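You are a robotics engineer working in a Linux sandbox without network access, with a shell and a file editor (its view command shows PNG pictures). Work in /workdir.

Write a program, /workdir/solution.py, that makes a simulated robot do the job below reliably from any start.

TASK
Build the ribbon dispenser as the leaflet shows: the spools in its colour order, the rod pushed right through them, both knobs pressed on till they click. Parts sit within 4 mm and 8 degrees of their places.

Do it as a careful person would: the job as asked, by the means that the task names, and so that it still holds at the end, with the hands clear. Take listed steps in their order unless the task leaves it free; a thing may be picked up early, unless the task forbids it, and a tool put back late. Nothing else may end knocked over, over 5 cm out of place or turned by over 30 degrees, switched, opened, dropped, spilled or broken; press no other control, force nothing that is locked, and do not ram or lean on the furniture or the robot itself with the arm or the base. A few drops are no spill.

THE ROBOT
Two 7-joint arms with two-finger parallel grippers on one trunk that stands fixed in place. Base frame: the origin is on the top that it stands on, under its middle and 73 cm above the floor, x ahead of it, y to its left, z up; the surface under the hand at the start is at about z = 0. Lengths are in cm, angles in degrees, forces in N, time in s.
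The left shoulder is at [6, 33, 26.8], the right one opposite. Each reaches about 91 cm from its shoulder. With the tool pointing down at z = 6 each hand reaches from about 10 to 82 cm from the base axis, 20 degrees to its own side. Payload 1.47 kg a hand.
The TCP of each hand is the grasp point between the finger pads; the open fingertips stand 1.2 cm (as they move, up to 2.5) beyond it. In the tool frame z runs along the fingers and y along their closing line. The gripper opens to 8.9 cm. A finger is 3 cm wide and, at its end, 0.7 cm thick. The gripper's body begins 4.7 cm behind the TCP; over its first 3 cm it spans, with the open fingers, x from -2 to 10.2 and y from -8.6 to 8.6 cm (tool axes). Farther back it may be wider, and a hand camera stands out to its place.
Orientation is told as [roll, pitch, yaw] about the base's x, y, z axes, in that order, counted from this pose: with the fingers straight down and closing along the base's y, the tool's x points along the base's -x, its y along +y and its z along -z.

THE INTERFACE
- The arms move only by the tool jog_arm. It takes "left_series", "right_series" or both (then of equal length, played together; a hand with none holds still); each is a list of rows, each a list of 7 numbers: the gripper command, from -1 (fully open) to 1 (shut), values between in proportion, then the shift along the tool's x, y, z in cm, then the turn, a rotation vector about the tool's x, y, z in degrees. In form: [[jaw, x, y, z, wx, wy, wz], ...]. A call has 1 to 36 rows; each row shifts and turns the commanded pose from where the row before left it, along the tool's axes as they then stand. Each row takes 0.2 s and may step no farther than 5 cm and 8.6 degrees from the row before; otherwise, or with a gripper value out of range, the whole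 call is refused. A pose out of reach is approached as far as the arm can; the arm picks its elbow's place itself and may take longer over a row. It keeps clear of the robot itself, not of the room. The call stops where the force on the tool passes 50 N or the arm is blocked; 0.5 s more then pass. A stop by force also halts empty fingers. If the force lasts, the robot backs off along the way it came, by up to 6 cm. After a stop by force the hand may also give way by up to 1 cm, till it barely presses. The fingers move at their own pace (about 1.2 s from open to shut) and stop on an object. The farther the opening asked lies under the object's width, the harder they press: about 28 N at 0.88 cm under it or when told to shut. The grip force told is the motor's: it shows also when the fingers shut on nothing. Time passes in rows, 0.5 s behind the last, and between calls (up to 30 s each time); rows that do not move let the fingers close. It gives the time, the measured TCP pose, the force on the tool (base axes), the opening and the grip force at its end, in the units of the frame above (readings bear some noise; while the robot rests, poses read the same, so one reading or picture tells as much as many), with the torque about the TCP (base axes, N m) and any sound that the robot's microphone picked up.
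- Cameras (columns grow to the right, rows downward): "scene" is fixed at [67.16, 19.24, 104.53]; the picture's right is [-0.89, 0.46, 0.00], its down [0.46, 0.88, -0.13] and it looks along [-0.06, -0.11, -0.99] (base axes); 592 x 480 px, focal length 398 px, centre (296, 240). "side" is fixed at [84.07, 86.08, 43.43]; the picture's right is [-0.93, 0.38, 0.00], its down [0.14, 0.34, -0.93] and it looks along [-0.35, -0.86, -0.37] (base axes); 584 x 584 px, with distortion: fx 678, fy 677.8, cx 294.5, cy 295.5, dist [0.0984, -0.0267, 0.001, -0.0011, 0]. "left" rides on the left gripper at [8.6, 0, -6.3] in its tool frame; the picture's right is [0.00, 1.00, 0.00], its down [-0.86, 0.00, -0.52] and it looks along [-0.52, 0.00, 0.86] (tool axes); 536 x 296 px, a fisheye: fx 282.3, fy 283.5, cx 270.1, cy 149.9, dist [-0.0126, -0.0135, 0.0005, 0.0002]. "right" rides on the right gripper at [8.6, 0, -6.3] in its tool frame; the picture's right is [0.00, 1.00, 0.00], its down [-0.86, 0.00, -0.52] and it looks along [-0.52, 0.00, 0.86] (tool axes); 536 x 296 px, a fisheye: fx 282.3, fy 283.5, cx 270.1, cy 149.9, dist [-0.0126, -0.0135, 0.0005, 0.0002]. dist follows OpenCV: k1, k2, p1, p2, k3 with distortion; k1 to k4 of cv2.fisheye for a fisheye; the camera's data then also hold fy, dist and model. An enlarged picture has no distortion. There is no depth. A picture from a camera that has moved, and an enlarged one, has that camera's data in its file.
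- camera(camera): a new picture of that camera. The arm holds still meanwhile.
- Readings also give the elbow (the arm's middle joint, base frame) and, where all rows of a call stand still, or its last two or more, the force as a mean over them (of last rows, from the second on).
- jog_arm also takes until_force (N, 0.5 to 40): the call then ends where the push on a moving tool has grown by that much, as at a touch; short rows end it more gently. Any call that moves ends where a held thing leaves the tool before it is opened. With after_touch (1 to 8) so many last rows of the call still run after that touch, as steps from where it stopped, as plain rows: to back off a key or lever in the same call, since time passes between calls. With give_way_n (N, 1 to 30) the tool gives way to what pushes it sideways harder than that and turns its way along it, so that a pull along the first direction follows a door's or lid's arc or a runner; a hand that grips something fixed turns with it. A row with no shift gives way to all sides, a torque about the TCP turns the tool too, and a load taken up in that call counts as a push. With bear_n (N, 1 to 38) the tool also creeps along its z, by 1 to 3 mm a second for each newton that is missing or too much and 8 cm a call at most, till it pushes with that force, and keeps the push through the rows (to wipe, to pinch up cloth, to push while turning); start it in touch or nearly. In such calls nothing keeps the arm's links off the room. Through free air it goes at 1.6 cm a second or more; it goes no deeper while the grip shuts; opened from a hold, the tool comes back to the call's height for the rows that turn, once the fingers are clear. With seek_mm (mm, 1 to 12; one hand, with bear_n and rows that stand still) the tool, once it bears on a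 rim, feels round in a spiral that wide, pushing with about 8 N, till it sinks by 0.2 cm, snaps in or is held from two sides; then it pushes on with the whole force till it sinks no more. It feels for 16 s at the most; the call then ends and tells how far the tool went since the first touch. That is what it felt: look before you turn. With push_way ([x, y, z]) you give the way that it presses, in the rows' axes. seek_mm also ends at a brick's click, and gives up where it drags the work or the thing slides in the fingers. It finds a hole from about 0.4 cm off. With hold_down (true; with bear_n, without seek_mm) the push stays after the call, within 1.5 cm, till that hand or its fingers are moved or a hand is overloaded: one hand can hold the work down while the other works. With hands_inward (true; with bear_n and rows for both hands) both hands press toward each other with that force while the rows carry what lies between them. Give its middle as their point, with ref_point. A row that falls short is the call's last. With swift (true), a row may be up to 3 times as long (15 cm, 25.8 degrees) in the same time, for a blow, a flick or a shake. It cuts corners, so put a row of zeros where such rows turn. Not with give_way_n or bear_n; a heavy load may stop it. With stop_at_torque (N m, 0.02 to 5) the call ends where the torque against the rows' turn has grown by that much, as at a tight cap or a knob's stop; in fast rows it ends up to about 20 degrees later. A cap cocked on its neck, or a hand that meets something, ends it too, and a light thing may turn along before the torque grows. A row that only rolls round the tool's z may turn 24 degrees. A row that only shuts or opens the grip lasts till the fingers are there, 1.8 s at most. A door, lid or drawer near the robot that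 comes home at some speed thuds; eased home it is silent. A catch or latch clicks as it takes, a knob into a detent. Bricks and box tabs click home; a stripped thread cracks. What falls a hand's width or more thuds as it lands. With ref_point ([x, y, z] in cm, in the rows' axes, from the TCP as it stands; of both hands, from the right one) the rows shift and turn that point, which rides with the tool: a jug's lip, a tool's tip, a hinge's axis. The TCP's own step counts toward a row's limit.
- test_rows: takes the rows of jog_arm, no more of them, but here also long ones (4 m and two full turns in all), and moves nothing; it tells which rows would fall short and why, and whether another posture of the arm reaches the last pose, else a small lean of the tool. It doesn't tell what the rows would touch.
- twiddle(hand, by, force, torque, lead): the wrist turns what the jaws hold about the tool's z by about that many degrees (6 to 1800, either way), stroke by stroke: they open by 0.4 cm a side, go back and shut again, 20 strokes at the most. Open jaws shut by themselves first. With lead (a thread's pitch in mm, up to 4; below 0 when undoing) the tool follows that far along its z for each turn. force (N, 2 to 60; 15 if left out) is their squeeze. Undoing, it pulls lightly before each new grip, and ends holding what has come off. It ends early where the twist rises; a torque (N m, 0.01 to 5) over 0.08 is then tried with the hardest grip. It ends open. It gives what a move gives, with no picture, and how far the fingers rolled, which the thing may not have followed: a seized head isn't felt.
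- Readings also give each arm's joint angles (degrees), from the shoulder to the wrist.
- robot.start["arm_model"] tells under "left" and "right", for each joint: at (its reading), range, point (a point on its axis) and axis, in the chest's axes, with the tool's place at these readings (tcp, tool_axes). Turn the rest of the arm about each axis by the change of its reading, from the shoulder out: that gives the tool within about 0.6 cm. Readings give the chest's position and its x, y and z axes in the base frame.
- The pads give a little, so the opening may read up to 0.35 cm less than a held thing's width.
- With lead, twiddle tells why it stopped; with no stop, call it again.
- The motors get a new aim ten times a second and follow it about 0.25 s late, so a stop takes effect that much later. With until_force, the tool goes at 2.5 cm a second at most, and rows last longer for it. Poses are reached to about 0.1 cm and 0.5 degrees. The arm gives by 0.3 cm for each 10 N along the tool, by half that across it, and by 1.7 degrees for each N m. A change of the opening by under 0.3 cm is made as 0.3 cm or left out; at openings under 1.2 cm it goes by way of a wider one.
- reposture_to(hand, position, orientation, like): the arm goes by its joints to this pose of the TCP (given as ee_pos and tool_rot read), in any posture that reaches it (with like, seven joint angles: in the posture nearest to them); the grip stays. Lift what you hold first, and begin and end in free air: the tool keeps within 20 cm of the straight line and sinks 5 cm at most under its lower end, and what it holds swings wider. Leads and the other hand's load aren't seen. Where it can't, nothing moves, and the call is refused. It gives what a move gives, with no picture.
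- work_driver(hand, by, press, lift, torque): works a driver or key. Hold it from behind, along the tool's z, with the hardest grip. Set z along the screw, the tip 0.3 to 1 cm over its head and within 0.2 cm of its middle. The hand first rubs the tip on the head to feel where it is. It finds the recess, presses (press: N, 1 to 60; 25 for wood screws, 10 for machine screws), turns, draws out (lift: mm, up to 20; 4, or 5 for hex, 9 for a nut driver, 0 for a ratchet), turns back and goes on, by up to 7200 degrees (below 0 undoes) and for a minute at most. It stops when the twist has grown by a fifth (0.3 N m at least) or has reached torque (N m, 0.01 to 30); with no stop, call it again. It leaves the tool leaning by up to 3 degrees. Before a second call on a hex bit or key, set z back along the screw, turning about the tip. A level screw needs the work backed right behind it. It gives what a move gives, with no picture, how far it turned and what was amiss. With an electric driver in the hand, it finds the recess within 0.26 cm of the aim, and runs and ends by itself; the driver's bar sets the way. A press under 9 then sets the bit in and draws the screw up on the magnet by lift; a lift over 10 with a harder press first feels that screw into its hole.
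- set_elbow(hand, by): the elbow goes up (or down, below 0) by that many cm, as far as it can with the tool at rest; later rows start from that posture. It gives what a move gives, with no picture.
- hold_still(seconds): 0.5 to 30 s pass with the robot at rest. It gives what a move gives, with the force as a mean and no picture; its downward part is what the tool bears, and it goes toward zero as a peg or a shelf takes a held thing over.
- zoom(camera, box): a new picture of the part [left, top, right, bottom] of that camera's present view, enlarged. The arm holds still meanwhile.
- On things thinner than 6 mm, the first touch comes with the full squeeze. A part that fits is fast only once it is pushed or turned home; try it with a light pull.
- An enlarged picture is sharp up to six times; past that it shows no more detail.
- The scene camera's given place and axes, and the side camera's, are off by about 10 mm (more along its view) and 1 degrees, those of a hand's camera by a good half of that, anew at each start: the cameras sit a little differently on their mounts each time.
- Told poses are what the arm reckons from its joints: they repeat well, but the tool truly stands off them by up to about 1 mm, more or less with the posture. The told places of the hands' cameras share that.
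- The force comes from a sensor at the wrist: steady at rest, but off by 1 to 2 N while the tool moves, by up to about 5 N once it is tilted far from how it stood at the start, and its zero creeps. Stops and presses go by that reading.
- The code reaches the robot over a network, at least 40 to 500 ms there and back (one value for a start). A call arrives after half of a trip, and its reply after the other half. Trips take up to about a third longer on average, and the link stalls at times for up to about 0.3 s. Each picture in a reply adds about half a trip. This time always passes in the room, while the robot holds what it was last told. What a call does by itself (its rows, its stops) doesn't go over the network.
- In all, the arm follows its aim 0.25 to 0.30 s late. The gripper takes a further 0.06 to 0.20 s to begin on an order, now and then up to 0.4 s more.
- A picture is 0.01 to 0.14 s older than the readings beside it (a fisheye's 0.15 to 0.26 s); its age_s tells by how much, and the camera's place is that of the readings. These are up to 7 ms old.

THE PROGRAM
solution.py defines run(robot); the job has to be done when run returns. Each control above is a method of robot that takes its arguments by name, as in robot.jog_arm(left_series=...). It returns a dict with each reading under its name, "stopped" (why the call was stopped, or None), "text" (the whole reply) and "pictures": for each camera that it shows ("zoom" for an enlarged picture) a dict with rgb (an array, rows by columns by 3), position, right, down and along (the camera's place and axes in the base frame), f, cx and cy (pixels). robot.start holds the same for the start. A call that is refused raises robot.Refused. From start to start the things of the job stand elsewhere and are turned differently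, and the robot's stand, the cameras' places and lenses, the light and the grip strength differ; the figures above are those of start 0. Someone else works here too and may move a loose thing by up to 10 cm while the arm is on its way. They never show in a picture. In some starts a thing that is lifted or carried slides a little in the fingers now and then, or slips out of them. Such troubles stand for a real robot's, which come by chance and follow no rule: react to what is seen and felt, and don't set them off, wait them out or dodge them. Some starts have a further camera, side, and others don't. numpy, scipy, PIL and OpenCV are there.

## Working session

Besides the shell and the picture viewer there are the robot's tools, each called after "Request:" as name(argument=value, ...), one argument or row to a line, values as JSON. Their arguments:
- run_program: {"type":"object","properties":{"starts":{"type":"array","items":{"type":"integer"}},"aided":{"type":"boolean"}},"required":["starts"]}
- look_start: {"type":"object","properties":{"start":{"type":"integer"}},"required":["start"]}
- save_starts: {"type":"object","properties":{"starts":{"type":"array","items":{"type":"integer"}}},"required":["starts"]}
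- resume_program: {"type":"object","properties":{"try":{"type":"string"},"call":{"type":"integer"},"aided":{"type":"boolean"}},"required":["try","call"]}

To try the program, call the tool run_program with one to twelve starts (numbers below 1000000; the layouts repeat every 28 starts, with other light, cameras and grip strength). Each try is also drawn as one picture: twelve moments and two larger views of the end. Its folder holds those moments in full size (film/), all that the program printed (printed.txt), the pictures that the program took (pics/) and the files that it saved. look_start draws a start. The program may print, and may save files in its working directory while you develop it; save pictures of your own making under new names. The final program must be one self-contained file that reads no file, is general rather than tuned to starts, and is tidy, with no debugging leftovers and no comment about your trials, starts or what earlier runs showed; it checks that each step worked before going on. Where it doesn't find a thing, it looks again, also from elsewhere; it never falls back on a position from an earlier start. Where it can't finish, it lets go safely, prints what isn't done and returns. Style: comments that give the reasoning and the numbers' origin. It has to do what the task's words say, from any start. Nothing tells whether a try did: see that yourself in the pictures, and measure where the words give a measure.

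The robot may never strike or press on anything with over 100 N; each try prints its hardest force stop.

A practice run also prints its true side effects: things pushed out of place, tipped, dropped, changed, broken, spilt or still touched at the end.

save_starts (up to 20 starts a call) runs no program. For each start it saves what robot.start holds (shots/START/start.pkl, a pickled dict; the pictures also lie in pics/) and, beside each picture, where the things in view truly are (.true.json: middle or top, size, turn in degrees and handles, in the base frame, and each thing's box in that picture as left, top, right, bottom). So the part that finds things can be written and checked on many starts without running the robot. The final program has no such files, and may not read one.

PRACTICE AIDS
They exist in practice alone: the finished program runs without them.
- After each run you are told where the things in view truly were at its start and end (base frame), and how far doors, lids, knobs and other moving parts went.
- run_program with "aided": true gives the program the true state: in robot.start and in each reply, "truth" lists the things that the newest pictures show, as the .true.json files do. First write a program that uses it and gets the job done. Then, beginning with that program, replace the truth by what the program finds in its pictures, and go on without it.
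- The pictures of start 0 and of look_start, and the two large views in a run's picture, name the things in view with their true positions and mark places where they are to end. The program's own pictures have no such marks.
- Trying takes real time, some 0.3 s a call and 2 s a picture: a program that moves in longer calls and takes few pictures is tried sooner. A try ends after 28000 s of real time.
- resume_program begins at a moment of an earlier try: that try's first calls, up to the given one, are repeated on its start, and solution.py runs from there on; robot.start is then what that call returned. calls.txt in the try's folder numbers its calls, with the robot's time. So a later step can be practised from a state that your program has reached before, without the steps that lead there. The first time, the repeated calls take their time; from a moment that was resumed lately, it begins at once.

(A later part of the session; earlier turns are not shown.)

```bash
cd /workdir && cat src/d_vision.py
```

```text
# --------------------------------------------------------------------------------------------------
# Vision: shapes are matched to the edges in pictures
# --------------------------------------------------------------------------------------------------

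# Brightness and two hue axes, from logarithms of R, G and B: so shade and exposure change only the first.
OPPONENT = np.array([[1, 1, 1], [3, -3, 0], [1.5, 1.5, -3]], np.float32) / 3

# Brightness and hue (red - green, yellow - blue) of the ribbons against the grey mat, as means over many kinds of light.
RIBBONS = {"red": (-0.1, 1.06, 0.29), "orange": (0.1, 0.52, 0.79), "yellow": (0.2, 0.12, 1.11),
           "green": (-0.1, -0.56, 0.09), "teal": (0.0, -0.96, -0.54), "blue": (0.0, -0.35, -0.81),
           "purple": (0.0, 0.38, -0.52), "pink": (0.5, 0.41, -0.06), "white": (0.7, -0.03, -0.06),
           "black": (-0.5, -0.02, -0.1)}
# Hues, and how far light and gloss may carry them.
PAINTS = {**{name: (colour[1:], 0.45) for name, colour in RIBBONS.items()},
          "walnut": ((0.22, 0.22), 0.24), "beech": ((0.26, 0.5), 0.37), "red": ((0.95, 0.3), 0.55)}


def name_ribbons(colours, names):
    """Pairs colours and names so that they agree best overall, as {index: name}; shade makes brightness count less."""
    misfit = np.linalg.norm((np.reshape(colours, (-1, 1, 3)) - [RIBBONS[name] for name in names]) * (0.3, 1, 1), axis=2)
    return {i: names[j] for i, j in zip(*linear_sum_assignment(misfit ** 2)) if misfit[i, j] < 0.5}


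def told_camera(picture):
    axes = np.stack([picture["right"], picture["down"], picture["along"]], axis=1)
    return pose(picture["position"], Rotation.from_matrix(axes).as_matrix())


def lens_pixels(picture, local):
    """Where points in the camera's axes fall in its picture, through its lens."""
    lens = np.array([[picture["f"], 0, picture["cx"]], [0, picture.get("fy", picture["f"]), picture["cy"]], [0, 0, 1]])
    project = cv2.fisheye.projectPoints if picture.get("model") == "fisheye" else cv2.projectPoints
    distortion = np.array(picture.get("dist", np.zeros(5)), float)
    return project(np.array(local, float).reshape(-1, 1, 3), np.zeros(3), np.zeros(3), lens, distortion)[0][:, 0]


def sample(image, pixels):
    """The image's values at a 2-D array of pixels; zero outside."""
    pixels = pixels.astype(np.float32)
    return np.concatenate([cv2.remap(image, pixels[row:row + 30000], None, cv2.INTER_LINEAR)
                           for row in range(0, len(pixels), 30000)])  # remap takes under 32767 rows


class View:
    """A picture freed of distortion, with its camera's pose and the fingers that stand in it."""

    def __init__(self, picture, camera, tool=None, fingers=(), grey=(0, 0)):
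        self.camera, self.tool, self.fingers, self.grey = camera, tool, list(fingers), grey
        self.focal, self.centre = picture["f"], np.array([picture["cx"], picture["cy"]]) - 0.5
        image = np.log(picture["rgb"].astype(np.float32) + 12) @ OPPONENT.T  # 12 keeps the grain of dark parts down
        self.valid = np.ones(image.shape[:2], np.float32)
        if picture.get("model"):
            rows, columns = (int(1.35 * size) for size in image.shape[:2])  # room for the unbent corners
            self.centre = np.array([columns, rows]) / 2
            rays = grid(np.arange(columns) - self.centre[0], np.arange(rows) - self.centre[1], [self.focal])
            source = lens_pixels(picture, rays).reshape(columns, rows, 2).transpose(1, 0, 2) - 0.5
            image, self.valid = sample(image, source), sample(self.valid, source)
        self.valid = cv2.erode(self.valid, np.ones((9, 9)), borderType=cv2.BORDER_CONSTANT, borderValue=0)
        self.image = cv2.GaussianBlur(image, (0, 0), 0.8)
        self.heeded, self._fields = self.valid, {}
        self.earlier = None  # a view from the same place; with it, only what has changed since is searched

    @property
    def eye(self):
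        return self.camera[:3, 3]

    def project(self, points):
        local = (points - self.eye) @ self.camera[:3, :3]
        return self.centre + self.focal * local[..., :2] / np.maximum(local[..., 2:], 0.1)

    def scale(self, points):
        """Pixels to the cm at these points."""
        return self.focal / max(np.median((np.atleast_2d(points) - self.eye) @ self.camera[:3, 2]), 3)

    def shows(self, points, screens=()):
        seen = sample(self.valid, self.project(points)[None])[0] > 0.99
        for screen in [*screens, *self.fingers]:
            if seen.any():
                seen[seen] = ~screen.hides(points[seen], self.eye)
        return seen

    def edges(self, thing, screens=None):
        """Edge points that face the eye, and their normals in the picture; with screens, only those in sight."""
        points, tangents = thing.shape.edges(apply(inverse(thing.frame), self.eye))
        points, tangents = apply(thing.frame, points), tangents @ thing.frame[:3, :3].T
        seen = ~thing.hides(points, self.eye) if screens is None else self.shows(points, [thing, *screens])
        points, tangents = points[seen], tangents[seen]
        return points, unit(self.project(points + 0.01 * tangents) - self.project(points))[:, ::-1] * (1, -1)

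    def discount(self, things):
        """From now on, the edges that these known things account for speak for nothing else."""
        self.heeded, self._fields = self.valid.copy(), {}
        if self.earlier:
            change = cv2.GaussianBlur(self.image - self.earlier.image, (0, 0), 2)
            changed = np.linalg.norm(change - np.median(change, axis=(0, 1)), axis=2) > 0.1  # grain makes up to 0.05
            self.heeded *= cv2.dilate(changed.astype(np.float32), np.ones((25, 25)))
        for thing in things:
            for point, normal in zip(*self.edges(thing, things)):
                pixel, scale = self.project(point), self.scale(point)
                ends = np.round([pixel + side * scale * normal[::-1] * (1, -1) for side in (-0.4, 0.4)]).astype(int)
                cv2.line(self.heeded, *ends.tolist(), 0, int(0.35 * scale + 1))

    def field(self, blur):
        """Each pixel's edge direction as a doubled angle, near length 1 on any clear edge, smeared by blur pixels."""
        blur = round(2 ** (round(2 * np.log2(max(blur, 0.5))) / 2), 2)
        if blur not in self._fields:
            smooth = max(0.3, 0.4 * blur)
            image = cv2.GaussianBlur(self.image, (0, 0), smooth)
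            dx, dy = (cv2.Sobel(image, cv2.CV_32F, *order, scale=1 / 8) for order in ((1, 0), (0, 1)))
            xx, yy, xy = (dx * dx).sum(2), (dy * dy).sum(2), (dx * dy).sum(2)
            faint = 0.04 / np.hypot(1.6, smooth)  # the slope of a step of a tenth in brightness
            field = np.dstack([xx - yy, 2 * xy]) * (self.heeded / (xx + yy + np.float32(faint ** 2)))[..., None]
            self._fields[blur] = cv2.GaussianBlur(field, (0, 0), 0.7 * blur)
        return self._fields[blur]

    def agreement(self, pixels, normals, blur):
        """For each row of pixels: 1 where all lie on edges with these normals, about 0 on a blank or in clutter."""
        doubled = np.c_[normals[:, 0] ** 2 - normals[:, 1] ** 2, 2 * normals[:, 0] * normals[:, 1]]
        return sample(self.field(blur), pixels).reshape(len(pixels), -1) @ doubled.ravel() / len(normals)

    def nearest_edges(self, pixels, normals, reach):
        """The edge nearest to each pixel along its normal, to a fraction of a pixel, and its weight."""
        steps = spread(np.ceil(reach) + 1.5, 0.5)
        line = pixels[:, None] + steps[:, None] * normals[:, None]
        sideways = normals[:, None, ::-1] * (1, -1)
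        profile = np.mean([sample(self.image, line + offset * sideways) for offset in (-2, -0.7, 0.7, 2)], axis=0)
        slope, steps = np.linalg.norm(profile[:, 2:] - profile[:, :-2], axis=2), steps[2:-2]
        before, here, after = slope[:, :-2], slope[:, 1:-1], slope[:, 2:]
        peak = (here >= before) & (here > after) & (here > 0.015) & (sample(self.valid, line[:, 2:-2]) > 0.99)
        best = np.argmax(peak * np.minimum(here, 0.1) * np.exp(-2 * (steps / reach) ** 2), axis=1)
        before, here, after, peak = (values[np.arange(len(best)), best] for values in (before, here, after, peak))
        offset = peak * (steps[best] + 0.25 * (before - after) / np.minimum(before - 2 * here + after, -1e-9))
        return pixels + offset[:, None] * normals, peak * np.minimum(here / 0.07, 1)

    def colour(self, points, screens=()):
        """The median brightness and hue at those of the points that are in sight."""
        points = points[self.shows(points, screens)]
        if not len(points):
            return None
        return np.median(sample(self.image, self.project(points)[None])[0], axis=0) - (0, *self.grey)

    def painted(self, pixels, paint):
        """For each row of pixels, the share that has the paint's hue."""
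        hue, slack = PAINTS[paint]
        return (np.linalg.norm(sample(self.image, pixels)[..., 1:] - self.grey - hue, axis=2) < slack).mean(1)


def scan(shape, frames, offsets, views, blur, screens=None, paint=None, peaks=1):
    """Tries each pose at each offset; gives each pose's best as (score, pose), the best first. blur is in cm.

    With a paint, only places that have it in the first view count. Without screens, nothing counts as out of sight.
    """
    found, first = [], views[0]
    for frame in frames:
        thing, tried = Thing(shape, frame), offsets
        if paint:
            spots = apply(frame, shape.painted)
            spots = spots[~thing.hides(spots, first.eye) if screens is None else first.shows(spots, [thing, *screens])]
            if len(spots) > 2:
                tried = offsets[first.painted(first.project(some_of(spots, 9) + offsets[:, None]), paint) > 0.55]
        if not len(tried):
            continue
        scores = np.zeros(len(tried))
        for view in views:
            points, normals = (some_of(values, 40 + len(values) // 6) for values in view.edges(thing, screens))
            if len(points) >= 20:
                pixels = view.project(points + tried[:, None])
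                scores += view.agreement(pixels, normals, blur * view.scale(points)) / len(views)
        for _ in range(peaks):
            best = tried[scores.argmax()]
            found.append((scores.max(), shift(*best) @ frame))
            scores[np.linalg.norm(tried - best, axis=1) < 6 * blur] = -1
    return sorted((entry for entry in found if entry[0] > 0), key=lambda entry: -entry[0])


class Fit(Thing):
    """A shape drawn on to the edges in some views, from a guess up to reach cm off.

    slack tells how far the guess may be off along and about the axes of pivot (the guess's own if none): it holds
    what the pictures don't tell. quality is the share of the edges in sight that the pictures bear out.
    """

    def __init__(self, shape, guess, views, slack, screens=(), reach=0.25, pivot=None):
        super().__init__(shape, guess)
        self.quality, self.count, self.matches = 0.0, 0, []
        pivot = guess if pivot is None else pivot
        step, stiffness = np.zeros(6), np.diag(1 / np.square(slack))
        for distance in np.r_[np.geomspace(reach, 0.05, 6), 0.05]:
            self.matches = [match for view in views if (match := self._match(view, screens, distance))]
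            if not self.matches:
                return
            here = pivot @ nudge(step)
            slopes, misses, weights, reaches = (np.concatenate(column) for column in zip(
                *[self._linearise(match, here) for match in self.matches]))
            change = np.zeros(6)
            for share in (0.6, 0.4, 0.3, 0.3):  # of the reach: farther misses are other edges, and fade out
                trust = weights / (1 + ((misses + slopes @ change) / (share * reaches)) ** 2) ** 2 / reaches ** 2
                change = -np.linalg.solve(slopes.T @ (slopes * trust[:, None]) + stiffness,
                                          slopes.T @ (trust * misses) + stiffness @ step)
            step = difference(pivot, here @ nudge(change))
            self.frame = pivot @ nudge(step) @ inverse(pivot) @ guess
        self._grade(views, screens)

    def _match(self, view, screens, distance):
        points, normals = view.edges(self, screens)
        if len(points) < 12:
            return None
        reach = max(2.0, distance * view.scale(points))
        pixels, weights = view.nearest_edges(view.project(points), normals, reach)
        return view, apply(inverse(self.frame), points), pixels, normals, weights, reach

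    def _linearise(self, match, pivot):
        view, local, pixels, normals, weights, reach = match
        points = apply(self.frame, local)
        misses = [((view.project(apply(pivot @ nudge(step) @ inverse(pivot), points)) - pixels) * normals).sum(1)
                  for step in np.vstack([np.zeros(6), 1e-4 * np.eye(6)])]
        return (np.array(misses[1:]) - misses[0]).T / 1e-4, misses[0], weights, np.full(len(weights), reach)

    def _grade(self, views, screens):
        total, self.count = 0.0, 0
        for view in views:
            points, normals = view.edges(self, screens)
            if len(points):
                total += len(points) * view.agreement(view.project(points)[None], normals, 0.02 * view.scale(points))[0]
                self.count += len(points)
        self.quality = total / max(self.count, 40)  # a few points alone prove nothing


def best_fit(shape, frames, offsets, views, slack, screens=(), blur=0.12, tries=3, pivot=None, paint=None):
    """Scans round the poses and fits the most likely ones; of quality 0 where there is none."""
    likely = scan(shape, frames, offsets, views, blur, screens, paint, peaks=max(tries // len(frames), 1))
    fits = [Fit(shape, frame, views, slack, screens, 2 * blur, pivot) for _, frame in likely[:tries]]
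    return max(fits, key=lambda fit: fit.quality, default=Fit(shape, frames[0], [], slack))


def find_base(view):
    """The base in a fixed camera's view: a reddish oblong on the grey mat whose edges fit. None if it isn't seen."""
    xs, ys, height = np.arange(10, 100), np.arange(-70, 71), MAT_HEIGHT + BASE_HEIGHT
    redness = sample(view.image[..., 1], view.project(grid(xs, ys, [height])).reshape(len(xs), len(ys), 2))
    redness = np.minimum(redness, 0.4)  # so that a bright red spool counts for no more than the wood
    patch, likely = grid(spread(19, 1), spread(19, 1), [0]), []
    for yaw in range(0, 180, 5):
        x, y, _ = np.abs(apply(turn(Z, -yaw), patch)).T
        inside, around = (x < 4.5) & (y < 14), (x < 9) & (y < 18) & ((x > 6) | (y > 15.5))
        kernel = (inside / inside.sum() - around / around.sum()).reshape(39, 39).astype(np.float32)
        likely.append(cv2.filter2D(redness, -1, kernel))
    likely, fits = np.array(likely), []
    for _ in range(5):
        yaw, row, column = np.unravel_index(likely.argmax(), likely.shape)
        likely[:, max(row - 5, 0):row + 6, max(column - 5, 0):column + 6] = 0
        middle = shift(xs[row], ys[column], height) @ turn(Z, 5 * yaw)
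        view.grey = mat_hue(view, middle @ shift(-1.4))
        frames = [middle @ turn(Z, side + spin) @ shift(-1.4) for side in (0, 180) for spin in spread(6, 2)]
        offsets = grid(spread(2.4, 0.3), spread(6, 0.3), [0]) @ middle[:3, :3].T
        fits.append(best_fit(BASE, frames, offsets, [view], (1, 1, 1, 0.1, 0.1, 3), blur=0.25, paint=BASE.paint))
    return max((fit for fit in fits if fit.quality > 0.25), key=lambda fit: fit.quality, default=None)


def mat_hue(view, base):
    """The hue that the mat round the base has in this view: the light's and the camera's colour cast."""
    colour = view.colour(apply(base, grid((-5.5, 8, 9, 10), range(-10, 11), [-BASE_HEIGHT])), [Thing(BASE, base)])
    return view.grey if colour is None else colour[1:] + view.grey


def find_leaflet(view):
    """The leaflet's board, standing or fallen on its back: first by its dark drawings on paper, then by its edges."""
    brightness = cv2.GaussianBlur(view.image[..., 0], (0, 0), 0.6 * view.scale(np.array([30, 0, 10])))
    spots = np.vstack([LEAFLET_INK, LEAFLET_PAPER])
    pattern = np.r_[-np.ones(len(LEAFLET_INK)), np.ones(len(LEAFLET_PAPER))]
    places, likely = grid(np.arange(10, 75, 1.5), np.arange(-65, 66, 1.5), [0]), []
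    for lie, yaw in itertools.product((shift(z=13.2) @ turn(Y, -30), shift(z=11) @ turn(Y, -134)), range(-90, 91, 5)):
        frame = turn(Z, yaw) @ lie
        pixels = view.project(apply(frame, spots) + places[:, None])
        values, seen = sample(brightness, pixels), sample(view.valid, pixels) > 0.99
        values = seen * (values - (seen * values).sum(1, keepdims=True) / (seen.sum(1, keepdims=True) + 1e-9))
        scores = values @ pattern / np.sqrt((values ** 2).sum(1) + 0.5)
        likely.append((scores.max(), shift(*places[scores.argmax()]) @ frame))
    fits = []
    for _, frame in sorted(likely, key=lambda entry: -entry[0])[:4]:
        frames = [pose(frame[:3, 3]) @ turn(Z, spin) @ pose(axes=frame[:3, :3]) for spin in spread(4, 2)]
        fits.append(best_fit(LEAFLET, frames, grid(spread(2, 0.4), spread(2, 0.4), spread(1.5, 1.5)), [view],
                             (1, 1, 0.3, 0.7, 0.7, 3), blur=0.35, pivot=pose(frame[:3, 3]), tries=2))
    return max((fit for fit in fits if fit.quality > 0.35), key=lambda fit: fit.quality, default=None)


def mosaic(whole, zooms, factor):
    """A camera's picture, larger by the factor, with the enlarged ones set into it."""
    def lens(picture):
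        return np.array([[picture["f"], 0, picture["cx"] - 0.5], [0, picture["f"], picture["cy"] - 0.5], [0, 0, 1]])

    large = {name: factor * whole[name] for name in ("f", "cx", "cy")}
    large["rgb"] = cv2.resize(whole["rgb"], None, fx=factor, fy=factor)
    for zoom in zooms:
        cv2.warpAffine(zoom["rgb"], (lens(large) @ np.linalg.inv(lens(zoom)))[:2], large["rgb"].shape[1::-1],
                       large["rgb"], borderMode=cv2.BORDER_TRANSPARENT)
    return large
```

```bash
cd /workdir && cat src/e_hand.py src/f_plan.py
```

```text
# --------------------------------------------------------------------------------------------------
# One arm with its gripper and its camera
# --------------------------------------------------------------------------------------------------

FULL_OPENING = 8.9
TOOL_AT_ZERO = np.diag([-1.0, 1.0, -1.0])             # the tool's axes where its angles read zero
FINGERS_DOWN = pose(axes=np.diag([1.0, -1.0, -1.0]))  # the camera on the +x side, the fingers closing along y


class Mishap(Exception):
    """A step didn't go as planned; it may be tried again."""


class Lost(Exception):
    """The job can't be finished."""


def fingertip(opening):
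    """How far the fingertips stand beyond the TCP: they swing on 5.5 cm links, from 1.2 cm (open) to 2.5."""
    return np.sqrt(5.5 ** 2 - (opening / 2 - 0.9) ** 2) - 3.0


@functools.cache
def gripper_shape(opening):
    shape, half, tip = Shape(), opening / 2, fingertip(opening)
    for side in (-1, 1):
        shape.solid((-1.5, side * half, tip - 4.0), (1.5, side * (half + 0.7), tip))            # finger
        shape.solid((-0.9, side * half, tip - 4.0), (0.9, side * (half + 1.25), tip - 0.9))     # its backing
        shape.solid((-1.5, side * half, tip - 6.0), (1.5, side * (half + 3.0), tip - 3.6))      # knuckle
        shape.solid((-1.5, side * 2.0, -9.5), (1.5, side * (6.4 + half / 2), tip - 5.9))        # links
    shape.solid((-2.0, -5.2, -7.7), (2.0, 5.2, -4.7))                                           # palm
    shape.solid((-3.8, -5.2, -16.0), (3.8, 5.2, -7.7))                                          # body
    shape.solid((-6.0, -2.0, -12.5), (-3.8, 2.0, -8.0))                                         # box on its back
    shape.solid((7.0, -1.4, -9.0), (10.6, 1.4, -5.2))                                           # camera
    return shape


@functools.cache
def finger_screen(opening):
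    """The fingers as they hide things from the hand's camera, a little larger than they are."""
    shape, half, tip = Shape(), opening / 2, fingertip(opening)
    for side in (-1, 1):
        shape.solid((-1.7, side * half, -5), (1.7, side * (half + 1.0), tip + 0.2))
        shape.solid((-1.3, side * half, -5), (1.3, side * (half + 1.5), tip - 0.7))
    return shape


class Hand:
    def __init__(self, robot, side):
        self.robot, self.side = robot, side
        self.opening, self.grey, self.clicks, self.bumps = FULL_OPENING, (0, 0), 0, 0
        self.load = None  # what it holds, posed in the tool's axes
        self.base = None  # the base's pose as this arm reckons it: the two differ by a mm or so
        self.read(robot.start)
        self.aim = self.tool
        self.lens = robot.camera(camera=side)["pictures"][side]
        self.mount = self.told_mount = inverse(self.tool) @ told_camera(self.lens)

        self.model = model = {name: np.array(robot.start["arm_model"][side][name])
                              for name in ("at", "point", "axis", "tcp", "tool_axes")}
        self.chest = pose(robot.start["chest position"], np.transpose(robot.start["chest axes"]))
        shoulder, elbow, wrist = model["point"][[1, 3, 5]]
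        self.shoulder = apply(self.chest, shoulder)
        self.upper_arm, self.forearm = np.linalg.norm(elbow - shoulder), np.linalg.norm(wrist - elbow)
        self.elbow_offset = np.linalg.norm(np.cross(elbow - shoulder, model["axis"][2]))
        self.hand_length = abs((model["tcp"] - wrist) @ model["axis"][6])
        self.wrist_offset = np.linalg.norm(np.cross(model["tcp"] - wrist, model["axis"][6]))
        self.roll_sense = -np.sign((model["tcp"] - wrist) @ model["axis"][6])

    def read(self, reply):
        reading = {name[len(self.side) + 1:]: value for name, value in reply.items() if name.startswith(self.side)}
        axes = Rotation.from_euler("xyz", reading["tool_rot"], degrees=True).as_matrix() @ TOOL_AT_ZERO
        self.tool = pose(reading["ee_pos"], axes)
        self.width, self.force = reading["width"], np.array(reading["contact_force"])
        self.joints, self.elbow = np.array(reading["joint angles"]), np.array(reading["elbow"])
        self.clicks += bool(re.search(r"heard:.*(snap|click)", reply["text"]))

    @property
    def holding(self):
        """Told to go 1 cm under a part's width, empty fingers get there."""
        return self.width > self.opening + 0.4

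    # ---- The arm's geometry

    def bearing(self, tool):
        return heading(tool[:3, 3] - self.shoulder)

    def lean_and_roll(self, tool):
        """The tool's lean off the vertical as a rotation vector, and its roll from the middle of the wrist's range."""
        lean = unit(np.cross(-Z, tool[:3, 2])) * angle_between(-Z, tool[:3, 2])
        return lean, (heading((turn(-lean) @ tool)[:3, 0]) - self.bearing(tool) + 180) % 360 - 180

    def posture(self, tool, swivel=0):
        """The arm's spine from the shoulder to the gripper, with the elbow swung that far out of its highest place.

        None where the elbow would be folded up or stretched straight.
        """
        down = tool[:3, 2]
        top = tool[:3, 3] - self.hand_length * down
        along = top - self.shoulder
        for _ in range(3):  # the wrist stands off the tool's axis on the side that the forearm comes from
            wrist = top - self.wrist_offset * unit(along - (along @ down) * down)
            span, line = np.linalg.norm(wrist - self.shoulder), unit(wrist - self.shoulder)
            part = (span ** 2 + self.upper_arm ** 2 - self.forearm ** 2) / (2 * span)
            bend = (np.cos(np.radians(swivel)) * unit(Z - line[2] * line)
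                    + np.sin(np.radians(swivel)) * unit(line[0] * Y - line[1] * X))
            elbow = self.shoulder + part * line + np.sqrt(max(self.upper_arm ** 2 - part ** 2, 0)) * bend
            along = wrist - elbow
        if not 17 < span < self.upper_arm + self.forearm - 1.0:
            return None
        upper = unit(elbow - self.shoulder)
        crank = elbow + self.elbow_offset * unit((line @ upper) * upper - line)  # the upper arm's axis ends here
        return np.array([self.shoulder, crank, elbow, wrist, top, tool[:3, 3] - 16 * down])

    def swivel(self):
        """How far the elbow now stands out of its highest place."""
        spines = {swivel: self.posture(self.tool, swivel) for swivel in range(-90, 91, 5)}
        return min(spines, key=lambda swivel: abs(swivel) if spines[swivel] is None
                   else np.linalg.norm(spines[swivel][2] - self.elbow))

    def lean_back(self, spine):
        """How far the upper arm stands out behind the shoulder, where a wall may be."""
        return (self.shoulder - spine[1]) @ unit((spine[3] - self.shoulder) * (1, 1, 0))

    def keeps_off_wall(self, tool, limit=11):
        spine = self.posture(tool)
        return spine is not None and self.lean_back(spine) < limit

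    def reaches(self, tool):
        """Whether it gets there with the wrist neither straight nor flipped, and 20 degrees off its last stop."""
        if not self.keeps_off_wall(tool):
            return False
        elbow, wrist, top = self.posture(tool)[2:5]
        return (angle_between(wrist - elbow, tool[:3, 2]) > 32 and angle_between(top - wrist, tool[:3, 0]) < 155
                and unit(top - wrist) @ (unit(wrist - self.shoulder) + Z) > -0.3)

    def raised(self, tool, height):
        """The pose lifted to that height at least, and drawn in or out where it lies too far or too near."""
        tool, out = shift(z=max(height - tool[2, 3], 0)) @ tool, unit((tool[:3, 3] - self.shoulder) * (1, 1, 0))
        return next(filter(self.keeps_off_wall, (pose(step * out) @ tool for step in sorted(spread(20, 1), key=abs))), tool)

    def reckon(self, joints):
        """The elbow's place and the tool's pose at these joint angles."""
        frames = [self.chest]
        for point, axis, angle in zip(self.model["point"], self.model["axis"], joints - self.model["at"]):
            frames.append(frames[-1] @ pose(point) @ turn(unit(axis), angle) @ pose(-point))
        return apply(frames[3], self.model["point"][3]), frames[-1] @ pose(self.model["tcp"], self.model["tool_axes"].T)

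    def between(self, start, end, step):
        """Poses from start to end, rolling the way round that stays within the wrist's range."""
        (lean0, roll0), (lean1, roll1) = self.lean_and_roll(start), self.lean_and_roll(end)
        near_stop = np.sign(self.roll_sense * self.joints[6])  # at half a turn, only the joint tells which side
        roll0, roll1 = (roll + 360 * near_stop if roll * near_stop < -165 and abs(self.joints[6]) > 120 else roll
                        for roll in (roll0, roll1))
        first = np.r_[start[:3, 3], lean0, roll0 + self.bearing(start)]
        change = np.r_[end[:3, 3], lean1, roll1 + self.bearing(end)] - first
        turning = np.linalg.norm(change[3:6]) + abs(change[6])
        count = int(np.ceil(max(np.linalg.norm(change[:3]) / step, turning / min(8, 6 * step), 1)))
        states = first + np.arange(1, count + 1)[:, None] / count * change
        return [pose(state[:3]) @ turn(state[3:6]) @ turn(Z, state[6]) @ FINGERS_DOWN for state in states]

    # ---- Moving

    def jog(self, steps, **options):
        jaw = float(np.clip(1 - 2 * self.opening / FULL_OPENING, -1, 1))
        rows = [[jaw, *map(float, step)] for step in steps]
        for first in range(0, len(rows), 36):
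            reply = self.robot.jog_arm(**{self.side + "_series": rows[first:first + 36]}, **options)
            self.read(reply)
            if reply["stopped"]:
                break
        # Rows count from the commanded pose, round which the tool scatters by 0.4 mm. So that pose is reckoned
        # from the rows and only drawn towards the reading, unless a stop has set it anew.
        self.aim = functools.reduce(np.matmul, map(nudge, steps), self.aim)
        distance, angle = apart(self.aim, self.tool)
        share = 1 if reply["stopped"] or distance > 0.25 or angle > 1 else 0.35
        self.aim = self.aim @ nudge(share * difference(self.aim, self.tool))
        return reply

    def path(self, targets, step):
        poses = [self.aim]
        for target in targets:
            poses += self.between(poses[-1], target, step)
        return poses

    def steps_to(self, targets, step):
        poses = self.path(targets, step)
        return [difference(a, b) for a, b in zip(poses, poses[1:])]

    def move(self, *targets, step=3.0):
        """Through free air, step cm to a row."""
        reply = self.jog(self.steps_to(targets, step))
        if not reply["stopped"] and apart(self.tool, targets[-1])[0] > 0.25:  # it began bent by a push
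            reply = self.jog(self.steps_to(targets[-1:], step))
        distance, angle = apart(self.tool, targets[-1])
        self.bumps += bool(reply["stopped"] and not self.load)
        if reply["stopped"] or distance > 1 or angle > 3 or np.linalg.norm(self.force) > 18:
            trouble = Lost if self.bumps > 2 else Mishap  # something unseen stands in the way
            raise trouble(f"the {self.side} arm fell short: {reply['stopped'] or 'held back or out of reach'}")

    def settle(self, target, lever):
        """Goes by the readings till points as far as lever from the TCP are within 0.8 mm sideways.

        The joints stick in small steps and then jump, so each new try takes a run-up.
        """
        self.move(target, step=1.0)
        for _ in range(4):
            if np.hypot(np.linalg.norm((self.tool - target)[:2, 3]), lever * np.radians(apart(self.tool, target)[1])) < 0.08:
                break
            self.move(shift(0.06, 0.06, 0.6) @ target @ turn(Z, 1.5), target, step=0.3)

    def feel(self, *targets, force, step=0.3):
        """Towards the targets; True if the push grew by force on the way. Short steps keep the overshoot small."""
        stopped = self.jog(self.steps_to(targets, step), until_force=force)["stopped"]
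        if stopped and "force" not in stopped:
            raise Mishap(f"the {self.side} arm fell short: {stopped}")
        return bool(stopped)

    def press(self, force, floor):
        """From a light touch: pushes down up to the force, the TCP's height floor or a click, and eases off.

        The arm gives mostly in its shoulder, by 0.4 mm a newton. Aimed straight down it would therefore also
        shove outward and drag the loose mat; so it aims round the shoulder and yields to what pushes sideways.
        """
        rest, clicks, aim = self.force, self.clicks, self.tool[:3, 3]
        out = self.tool[:3, 3] - self.shoulder
        way = np.r_[out[:2] * out[2] / (out[:2] @ out[:2]), -1]
        for _ in range(14):
            push = self.force - rest
            if push[2] > force - 1 or self.tool[2, 3] < floor or self.clicks > clicks:
                break
            step = way * np.clip(0.04 * (force - push[2]), 0.08, 0.12 + force / 250) + np.r_[0.015 * push[:2], 0]
            aim = aim + step
            if self.jog([np.r_[step @ self.tool[:3, :3], 0, 0, 0]])["stopped"]:
                return
            log('   press', self.tool[:3, 3], self.force)
        self.jog([np.r_[(self.tool[:3, 3] - aim) @ self.tool[:3, :3] / 2, 0, 0, 0]] * 2)
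        log('   eased', self.tool[:3, 3], self.force)
        self.aim = self.tool

    def reposture(self, miss):
        """With the tool at rest, to the posture near by that brings miss(joints, elbow) nearest to zero."""
        def misses(joints):
            elbow, tool = self.reckon(joints)
            return np.r_[difference(self.tool, tool), miss(joints, elbow)]

        angles = Rotation.from_matrix(self.tool[:3, :3] @ TOOL_AT_ZERO).as_euler("xyz", degrees=True)
        before = self.joints
        self.read(self.robot.reposture_to(hand=self.side, position=self.tool[:3, 3].tolist(), orientation=angles.tolist(),
                                          like=least_squares(misses, self.joints).x.tolist()))
        self.aim = self.tool
        log('  repostured', self.side, before, self.joints, self.elbow)

    def swing_elbow(self, swivel):
        """In short stages, since the joints' straight way leads the tool astray."""
        now = self.swivel()
        if abs(swivel - now) > 5 and self.posture(self.tool) is not None:
            stages = np.linspace(now, swivel, int(abs(swivel - now) / 21) + 2)[1:]
            for spine in [self.posture(self.tool, stage) for stage in stages]:
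                if spine is not None:
                    self.reposture(lambda joints, elbow: 0.2 * (elbow - spine[2]))

    def untwist(self):
        """Takes the roll out of the upper arm, in stages as well; not where that would lean it back.

        With the hand out to the side some roll is left in, lest the arm's bulging root turn to the front.
        """
        spine, goal = self.posture(self.tool), np.clip(self.joints[0] + self.joints[2], -20, 0)
        twist = abs(self.joints[2] - goal)
        if twist > 20 and spine is not None and self.lean_back(spine) < 7:
            for roll in np.linspace(self.joints[2], goal, int(twist / 28) + 2)[1:]:
                self.reposture(lambda joints, elbow: 0.05 * (joints[2] - roll))

    def set_opening(self, opening):
        self.opening = opening
        self.jog(np.zeros((3, 6)))

    # ---- Looking

    def look(self, points=None):
        """The camera's whole view, or an enlarged one round the points."""
        self.read(self.robot.hold_still(seconds=0.5))  # a picture is up to 0.26 s older than its readings
        if points is None:
            picture = self.robot.camera(camera=self.side)["pictures"][self.side]
        else:
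            local = apply(inverse(self.tool @ self.mount), points)
            local[:, 2] = np.maximum(local[:, 2], 0.1)
            box = square_round(lens_pixels(self.lens, local), self.lens)
            picture = self.robot.zoom(camera=self.side, box=box)["pictures"]["zoom"]
        # The camera's axes are told more finely than the tool's angles.
        self.tool = pose(self.tool[:3, 3], (told_camera(picture) @ inverse(self.told_mount))[:3, :3])
        fingers = Thing(finger_screen(round(self.width, 1)), self.tool)
        return View(picture, self.tool @ self.mount, self.tool, [fingers], self.grey)


def square_round(pixels, picture):
    """A square box within the picture round those pixels that it holds, for six times enlargement at most."""
    size = np.array(picture["rgb"].shape[1::-1])
    pixels = np.clip(pixels, 0, size)
    half = np.clip(np.ptp(pixels, axis=0).max() / 2 + 4, size.max() / 12, size.min() / 2)
    middle = np.clip((pixels.min(0) + pixels.max(0)) / 2, half, size - half)
    return [int(value) for value in (*(middle - half), *(middle + half))]
# --------------------------------------------------------------------------------------------------
# The kinds of part: how each may lie, and how it can be held
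# --------------------------------------------------------------------------------------------------

@dataclasses.dataclass(eq=False)
class Grasp:
    tool: np.ndarray  # in the part's axes
    width: float
    cost: float


@dataclasses.dataclass(eq=False)
class Kind:
    shape: Shape
    flips: list        # half turns that leave the part as it was
    spin_axis: object  # the axis about which it is round, if any
    rests: list        # how it may lie on a flat top
    leanings: list     # how it may lie against something
    grasps: list
    hover: float       # how far over its place it hangs for the last look: just clear of what it goes in or on
    caught: float      # from this height down, its place holds it from all sides


def across(point, width, lean, beside, below, cost=0.0):
    """From above, closing along the part's x and leaning towards +y; with the camera to the -y and the +y side.

    The corners of the 3 cm pads reach by beside to the -y side of the point, and by below under it.
    """
    tip = np.add(point, (0, 1.5 * np.cos(np.radians(lean)) - beside, 1.5 * np.sin(np.radians(lean)) - below))
    tool = pose(tip) @ turn(X, -lean) @ shift(z=fingertip(width))
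    return [Grasp(tool @ turn(Z, side) @ FINGERS_DOWN, width, cost) for side in (-90, 90)]


def grasps(point, width, *ways):
    return [grasp for way in ways for grasp in across(point, width, *way)]


def lengthwise(point, length, depth):
    """For a part that lies on its -y side: from straight above, closing along its z."""
    return [Grasp(pose(point) @ turn(Y, 90) @ grasp.tool, length, 3) for grasp in across(0 * Z, length, 90, depth, 1.5)]


def half_turns(*axes):
    return [np.eye(4)] + [turn(axis, 180) for axis in axes]


def all_round(height, tilts, step, sweep=360, spins=(0,)):
    return [turn(Z, yaw) @ shift(z=height) @ turn(X, tilt) @ turn(Y, spin)
            for tilt in tilts for spin in spins for yaw in np.arange(0, sweep, step)]


# Spools stand 0.56 cm apart, too near for a finger, so they go in by their rims. The pads end short of the
# neighbour, 1.46 cm aside, and of the base, 1.5 cm below. Leaning grasps reach farther. Those that end within the
# part's own thickness take it off a flat top after a fall: to stand it up or, from straight above, to lay it elsewhere.
SPOOLS = Kind(
    SPOOL, half_turns(Z), Y, all_round(0.9, [90], 360) + all_round(2.5, [0], 10, 180), all_round(2.2, range(15, 90, 15), 15),
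    grasps((0, 0, 0), 5.0, (0, 1.1, 0.85), (15, 1.15, 1.2), (30, 1.2, 1.25), (42, 1.2, 1.25, 1), (42, 2.0, 1.0),
           (55, 2.0, 1.0), (32, 0.7, 1.25, 2), (42, 0.7, 1.25, 4), (65, 0.6, 1.4, 1), (90, 0.65, 1.5), (90, 0, 1.5, 3)),
    hover=1.6, caught=0.6)
# Plates stand as near to the spools, so they too are held by their edges.
PLATES = Kind(
    PLATE, half_turns(Z), None, all_round(0.3, [90], 10) + all_round(3.5, [0], 10, 180),
    all_round(1.5, (45, 70), 15, spins=range(0, 360, 30)),
    grasps((0, 0, 0), 5.6, (0, 0.9, 1.1), (20, 1.2, 1.25), (35, 1.6, 1.25), (32, 0.12, 1.3, 2), (42, 0.12, 1.3, 4),
           (90, 0.12, 1.5)) + lengthwise((0, 0, 0.15), 6.3, 0.12), hover=2.0, caught=0.9)
# The pads stay 0.4 cm behind the handle's face, so that it can go right up to the plate.
RODS = Kind(
    ROD, half_turns(), Y, all_round(0.9, [1.1], 1.5), all_round(2, (-10, -5, 5, 10), 1.5),
    grasps((0, 1.9, 0), 1.8, (0, 1.5, 1.15), (0, 1.5, 0.65, 1)), hover=1.0, caught=0.4)
# The bar is held off its middle, so that the camera looks down on one of its holes.
BARS = Kind(
    BAR, half_turns(X, Y, Z), None, all_round(0.5, [0], 2, 180) + all_round(0.8, [0], 2, 180, [90]),
    all_round(1.5, (6, 12), 2, spins=(0, 90)), grasps((0, 3.5, 0), 1.6, (0, 1.5, 0.3))[1:], hover=2.4, caught=1.2)
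KNOBS = Kind(
    KNOB, half_turns(), Z, [pose()] + all_round(0.9, [90], 15) + all_round(1.7, [180], 360), all_round(1, (40, 140), 30),
    grasps((0, 0, 0.7), 1.8, (0, 1.5, 0.45), (32, 0.7, 1.05, 2), (42, 0.7, 1.2, 4), (90, 0.65, 1.5))[1:]
    + lengthwise((0, 0, 0.85), 1.7, 0.65), hover=1.4, caught=0.52)


class Part(Thing):
    """Its frame is None while it is held or lost.

    In the base's axes are its seat, its home, where it first lay, and the side from which its seat is best seen.
    """

    def __init__(self, kind, name, seat, open_side, paint=None):
        super().__init__(kind.shape, None)
        self.kind, self.name, self.seat, self.open_side, self.home = kind, name, seat, open_side, None
        self.paint, self.done = paint or kind.shape.paint, False

    def alike(self, frame):
        """The poses that leave the part looking the same as in this one."""
        frames, axis = [frame @ flip for flip in self.kind.flips], self.kind.spin_axis
        if axis is None:
            return frames
        if axis is Y:  # count the spins from the one that has z on top
            frames = [frame @ turn(Y, np.degrees(np.arctan2(frame[2, 0], frame[2, 2]))) for frame in frames]
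        return [frame @ turn(axis, spin) for frame in frames for spin in range(0, 360, 5 if axis is Y else 15)]

    def nearest_alike(self, frame, other):
        """Of the poses alike to frame, the one that is turned least from the other."""
        frames, axis = [frame @ flip for flip in self.kind.flips], self.kind.spin_axis
        if axis is not None:
            frames = [pose(frame[:3, 3]) @ swing(other[:3, :3] @ axis, frame[:3, :3] @ axis) @ pose(axes=other[:3, :3])
                      for frame in frames]
        return min(frames, key=lambda frame: apart(frame, other)[1])

    def off(self, frame, goal):
        """How far any of its painted points lies beside its place at the goal, and how far over it."""
        offsets = apply(frame, self.shape.painted) - apply(self.nearest_alike(goal, frame), self.shape.painted)
        return np.linalg.norm(offsets[:, :2], axis=1).max(), offsets[:, 2].max()


def parts_in_order(colours):
    """The leaflet's steps: the spools one after the other, the end plates, the rod, the guide bar, the knobs."""
    ends = ((-1, "first"), (1, "second"))
    return [*[Part(SPOOLS, f"{colour} spool", shift(0, (place - 4.5) * POCKET_PITCH, AXLE_Z), Y, colour)
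              for place, colour in enumerate(colours)],
            *[Part(PLATES, f"{name} end plate", shift(0, end * SLOT_Y, AXLE_Z), end * Y) for end, name in ends],
            Part(RODS, "rod", shift(0, SLOT_Y + 0.3, AXLE_Z), -Y),
            Part(BARS, "guide bar", shift(PIN_X, 0, COLLAR + 0.5), X),
            *[Part(KNOBS, f"{name} knob", shift(PIN_X, end * PIN_Y, COLLAR + 1), X) for end, name in ends]]
```

```bash
cd /workdir && cat src/g_bench.py
```

```text
# --------------------------------------------------------------------------------------------------
# The bench: what stands where, and how the hands get about among it
# --------------------------------------------------------------------------------------------------

PARK_HEIGHT = 38     # the fingertips then clear the leaflet's top edge, 26 cm up, by a hand's width
PARK_SPOTS = {"left": (42, 17), "right": (42, -17)}  # from the shoulders
LIGHT_TOUCH = 4      # N: above the sensor's error in motion, below the 6 N at which the mat begins to slide
LINK_RADIUS = 5.3    # of the arm's links and joints
SWIVELS = spread(45, 15)  # of the elbow, out of its highest place
# The upper arm's root is thicker and bulges towards the trunk: balls, by their offset, their place along it and radius.
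ARM_ROOT = np.array([(4, 0, 6.75), (4, 3, 6.75), (4, 6, 6.75), (3, 9, 6.9), (2, 12, 6.4), (0, 7, 6.3), (0, 10, 6.3)])


class Bench:
    def __init__(self, robot):
        self.robot = robot
        self.hands = [Hand(robot, side) for side in ("left", "right")]
        self.away = set()  # the parked hands
        self.base, self.ground, self.leaflet, self.holders, self.parts = Thing(BASE, None), [], [], [], []

    def things(self, *but):
        return [thing for thing in [self.base, *self.leaflet, *self.holders, *self.parts]
                if thing.frame is not None and thing not in but]

    def move_base(self, change):
        """The base has turned out to lie elsewhere; so then does the mat, with all that is on it."""
        for thing in self.ground + self.things(*self.leaflet):
            thing.frame = change @ thing.frame
        for hand in self.hands:
            hand.base = change @ hand.base

    def nearest_hand(self, point):
        return min(self.hands, key=lambda hand: np.linalg.norm(point - hand.shoulder))

    def yaws(self, *turns):
        """Headings that are counted from the base's."""
        return heading(self.base.frame[:3, 0]) + np.array(turns)

    # ---- Room to move

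    def room(self, tool, opening, *but):
        """How near the gripper comes to anything."""
        skin = apply(tool, gripper_shape(round(opening, 1)).skin)
        return min((thing.distance(skin) for thing in self.ground + self.things(*but)), default=2)

    def elbow_room(self, hand, tool, swivel):
        """How near the arm beyond its root comes to the leaflet, the one tall thing on the bench; 2 cm are ample."""
        spine = hand.posture(tool, swivel)
        if spine is None:
            return -LINK_RADIUS
        points = np.vstack(np.linspace(spine[:-1], spine[1:], 20))
        points = points[np.linalg.norm(points - hand.shoulder, axis=1) > 9]
        return min((thing.distance(points, LINK_RADIUS + 2) - LINK_RADIUS for thing in self.leaflet), default=2)

    def arm_room(self, hand, tool, swivel):
        """The same with the arm's root, which may be within a few mm of the leaflet's corner all the time."""
        spine, room = hand.posture(tool, swivel), self.elbow_room(hand, tool, swivel)
        if spine is None:
            return room
        upper = unit(spine[1] - spine[0])
        inward = unit(np.cross(Z, upper)) * np.sign(hand.shoulder[1] * hand.lean_back(spine))
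        balls = spine[0] + ARM_ROOT[:, :2] @ [inward, upper]
        return min([room, *[(thing.distances(balls) - ARM_ROOT[:, 2]).min() for thing in self.leaflet]])

    def arm_fits(self, hand, tool):
        return any(self.elbow_room(hand, tool, swivel) > 0.6 for swivel in sorted(SWIVELS, key=abs))

    def strays(self, tool):
        """Whether the gripper is where unknown things may stand."""
        skin = apply(tool, gripper_shape(FULL_OPENING).skin)
        return bool(self.ground) and Thing(UNCHARTED, self.base.frame).distance(skin) < 1

    def passes(self, hand, tool):
        if hand.load:  # with room for it to slide down in the fingers
            skin = apply(tool @ hand.load.frame, hand.load.shape.skin) - Z
            if min(thing.distance(skin) for thing in self.ground + self.things()) < 0.7:
                return False
        return (hand.keeps_off_wall(tool, 13) and self.room(tool, max(hand.width, hand.opening)) > 1.0
                and not self.strays(tool) and self.arm_fits(hand, tool))

    def route(self, hand, target):
        """Up, across and down again, no higher than it takes to clear everything; None if no height does."""
        for height in np.arange(min(hand.tool[2, 3], target[2, 3]), PARK_HEIGHT + 5):
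            start, end = (hand.raised(tool, height) for tool in (hand.tool, target))
            way = hand.between(start, end, 1.5)
            stops = [start, hand.raised(way[len(way) // 2], 0), end]
            if all(self.passes(hand, tool) for leg in zip(stops, stops[1:]) for tool in hand.between(*leg, 1.5)):
                return stops
        return None

    def follow(self, hand, targets, then=None):
        """Moves through the targets in stretches, between which the elbow is put in order.

        Left to itself it wanders, in the end to the wall behind. So it is kept straight up or, where the upper
        arm may graze the leaflet on the way or at the pose that it is then to take, steered step by step.
        """
        poses, done = hand.path(targets, 3.5), 0
        tools = [*poses, poses[-1] if then is None else then]
        rooms = np.array([[self.arm_room(hand, tool, swivel) for swivel in SWIVELS] for tool in tools])
        tight = (rooms.min(1) < 1) & [hand.keeps_off_wall(tool, -6) for tool in tools]  # an upright arm can't swivel
        for index, steer in enumerate(tight[1:]):
            if index > done and (steer or index in (done + 9, len(poses) - 1)):
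                stretch, done = poses[done + 1:index + 1], index
                if not any(map(self.strays, stretch)):
                    hand.move(*stretch, step=2.0 if hand.load else 3.6)
                elif hand.feel(*stretch, force=LIGHT_TOUCH + 1, step=0.5):
                    raise Mishap(f"the {hand.side} hand met something")
            if steer:
                self.steer_elbow(hand, rooms[index], rooms[index + 1:][tight[index + 1:]].min(0))
            elif index == done and not tight[index] and self.passes(hand, hand.tool):
                hand.untwist()

    def steer_elbow(self, hand, here, ahead):
        """To the swivel with the most room, both ahead and on the elbow's way to it; of equal ones a near, small one."""
        now = hand.swivel()
        on_the_way = [here[(SWIVELS - now) * (SWIVELS - swivel) <= 0].min() for swivel in SWIVELS]
        hand.swing_elbow(SWIVELS[np.argmax(np.minimum(ahead, on_the_way) - (abs(SWIVELS - now) + 2 * abs(SWIVELS)) / 600)])

    def travel(self, hand, target, then=None, alone=True):
        """Brings the hand to the target; unless it is a helper, the other hand makes way first."""
        for other in self.hands:
            if alone and other is not hand:
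                self.park(other)
        ends = self.route(hand, target)
        if ends is None:
            raise Mishap(f"no free way for the {hand.side} hand")
        self.away.discard(hand)
        self.follow(hand, [*ends, target], then)

    def park(self, hand):
        """Out to its own side, clear of the other arm and of the scene camera's view, with the upper arm upright."""
        if hand not in self.away:
            target = shift(*hand.shoulder[:2] + PARK_SPOTS[hand.side], PARK_HEIGHT) @ FINGERS_DOWN
            ends = self.route(hand, target) if self.leaflet else None
            self.follow(hand, ends or [shift(z=PARK_HEIGHT - hand.tool[2, 3]) @ hand.tool, target])
            self.away.add(hand)

    def go_and_see(self, hand, point, yaws, pitches, distance, alone=True):
        """Takes the first of these stands that has room, with the point in the middle of the picture. False if none."""
        for pitch, yaw in itertools.product(pitches, yaws):
            tool = turn(Z, yaw) @ turn(Y, pitch) @ FINGERS_DOWN
            tool = pose(point - apply(tool @ hand.mount, distance * Z), tool[:3, :3])
            hand.opening = FULL_OPENING
            if hand.reaches(tool) and self.arm_fits(hand, tool) and self.room(tool, FULL_OPENING) > 1.5:
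                if self.route(hand, tool):
                    self.travel(hand, tool, alone=alone)
                    return True
        return False

    # ---- The hands' cameras

    def calibrate(self, hand):
        """Finds how the camera sits on its mount, and the base's exact pose, from views of the base all round."""
        fits, hand.base, hand.mount = [], self.base.frame, hand.told_mount
        for y, roll, pitch, distance in ((6, 0, -10, 27), (8, 0, 0, 19), (8, -80, 0, 19), (-6, -40, -20, 19),
                                         (-6, 70, 0, 19), (8, 60, 20, 19), (10, 110, 0, 21), (10, -30, -20, 21)):
            spot = apply(hand.base, (1.5, y, 0))
            if len(fits) == 6 or not self.go_and_see(hand, spot, [hand.bearing(pose(spot)) + roll], [pitch], distance):
                continue
            view = hand.look(apply(hand.base, grid((-4, 7), (y - 7, y + 7), [0])) if fits else None)
            view.grey = hand.grey = mat_hue(view, hand.base)
            # The scene camera is up to 4 cm off; a hand's views disagree by up to 2 cm till they are reconciled.
            fit = self.fit_base(view, hand.base, (4.5, 2.2, 2.2, 1.0)[min(len(fits), 3)])
            log(' view', fit.quality, difference(pose(), fit.frame), difference(hand.base, fit.frame)[:3])
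            if fit.quality > 0.45:
                fits.append(fit)
                hand.base = pose(fit.point) @ turn(Z, heading(fit.frame[:3, 0]))
                fits = self.reconcile(hand, fits) if len(fits) > 2 else fits
        if len(fits) > 3:  # pictures tell the height to 3 mm only
            fits = self.reconcile(hand, fits, height=self.touch(hand, apply(hand.base, (4.0, 3.0, 0))))
        log('calib', hand.side, np.r_[difference(hand.told_mount, hand.mount), hand.base[:2, 3], heading(hand.base[:3, 0])].round(3).tolist(), hand.base[2, 3], [round(float(f.quality), 2) for f in fits])
        if sum(fit.quality > 0.55 for fit in fits) < 4:
            raise Mishap(f"the {hand.side} camera's views of the base don't agree")
        for thing in [self.base, *self.ground]:
            thing.frame = hand.base

    def fit_base(self, view, guess, reach):
        """The base within reach cm of the guess. It fits nearly as well one pocket or one chamfer's width aside."""
        slack, step = (1, 1, 1, 1, 1, 2), max(reach / 15, 0.2)
        fit = best_fit(BASE, [guess @ turn(Z, spin) for spin in spread(reach / 1.5, 1.5)],
                       grid(spread(reach, step), spread(reach, step), spread(reach / 1.5, 2.5 * step)),
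                       [view], slack, self.leaflet, blur=0.2)
        fit = max((Fit(BASE, fit.frame @ shift(y=aside), [view], slack, self.leaflet)
                   for aside in spread(reach + 1, POCKET_PITCH)), key=lambda fit: fit.quality)
        for _ in range(2):
            offsets = grid(*[spread(0.3, 0.05)] * 2, spread(0.3, 0.15)) @ view.camera[:3, :3].T
            fit = max(fit, best_fit(BASE, [fit.frame], offsets, [view], slack, self.leaflet, blur=0.04),
                      key=lambda fit: fit.quality)
        return fit

    def reconcile(self, hand, fits, height=None):
        """Sets the camera's mount and the base's pose so that all these fits agree; gives them as they then are."""
        def misses(values):
            hand.mount = hand.told_mount @ nudge(values[:6])
            hand.base = shift(*values[6:8], values[8] if height is None else height) @ turn(Z, values[9])
            residuals = [values[:6]]
            for view, local, pixels, normals, weights, _ in (match for fit in fits for match in fit.matches):
                view.camera = view.tool @ hand.mount
                residuals.append(weights * ((view.project(apply(hand.base, local)) - pixels) * normals).sum(1))
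            return np.concatenate(residuals)

        views = [match[0] for fit in fits for match in fit.matches]
        values = np.r_[difference(hand.told_mount, hand.mount), hand.base[:3, 3], heading(hand.base[:3, 0])]
        for _ in range(3):  # with the views in agreement, edges that lie close together are told apart anew
            values = least_squares(misses, values, loss="soft_l1", f_scale=1.0).x
            misses(values)
            fits = [Fit(BASE, hand.base, [view], (0.003, 0.003, 0.003, 0.01, 0.01, 0.01), self.leaflet, reach=0.06)
                    for view in views]
        return fits

    def touch(self, hand, spot):
        """The height of the surface near the spot, as the fingertips feel it."""
        hand.opening = 1.8
        tool = pose(spot + fingertip(hand.opening) * Z) @ turn(Z, heading(spot - hand.shoulder)) @ FINGERS_DOWN
        self.travel(hand, shift(z=2) @ tool)
        if not hand.feel(shift(z=-2) @ tool, force=4, step=0.15):
            raise Mishap(f"the {hand.side} hand doesn't feel the base")
        height = hand.tool[2, 3] - fingertip(hand.width)
        hand.move(shift(z=4) @ tool)
        return height
```

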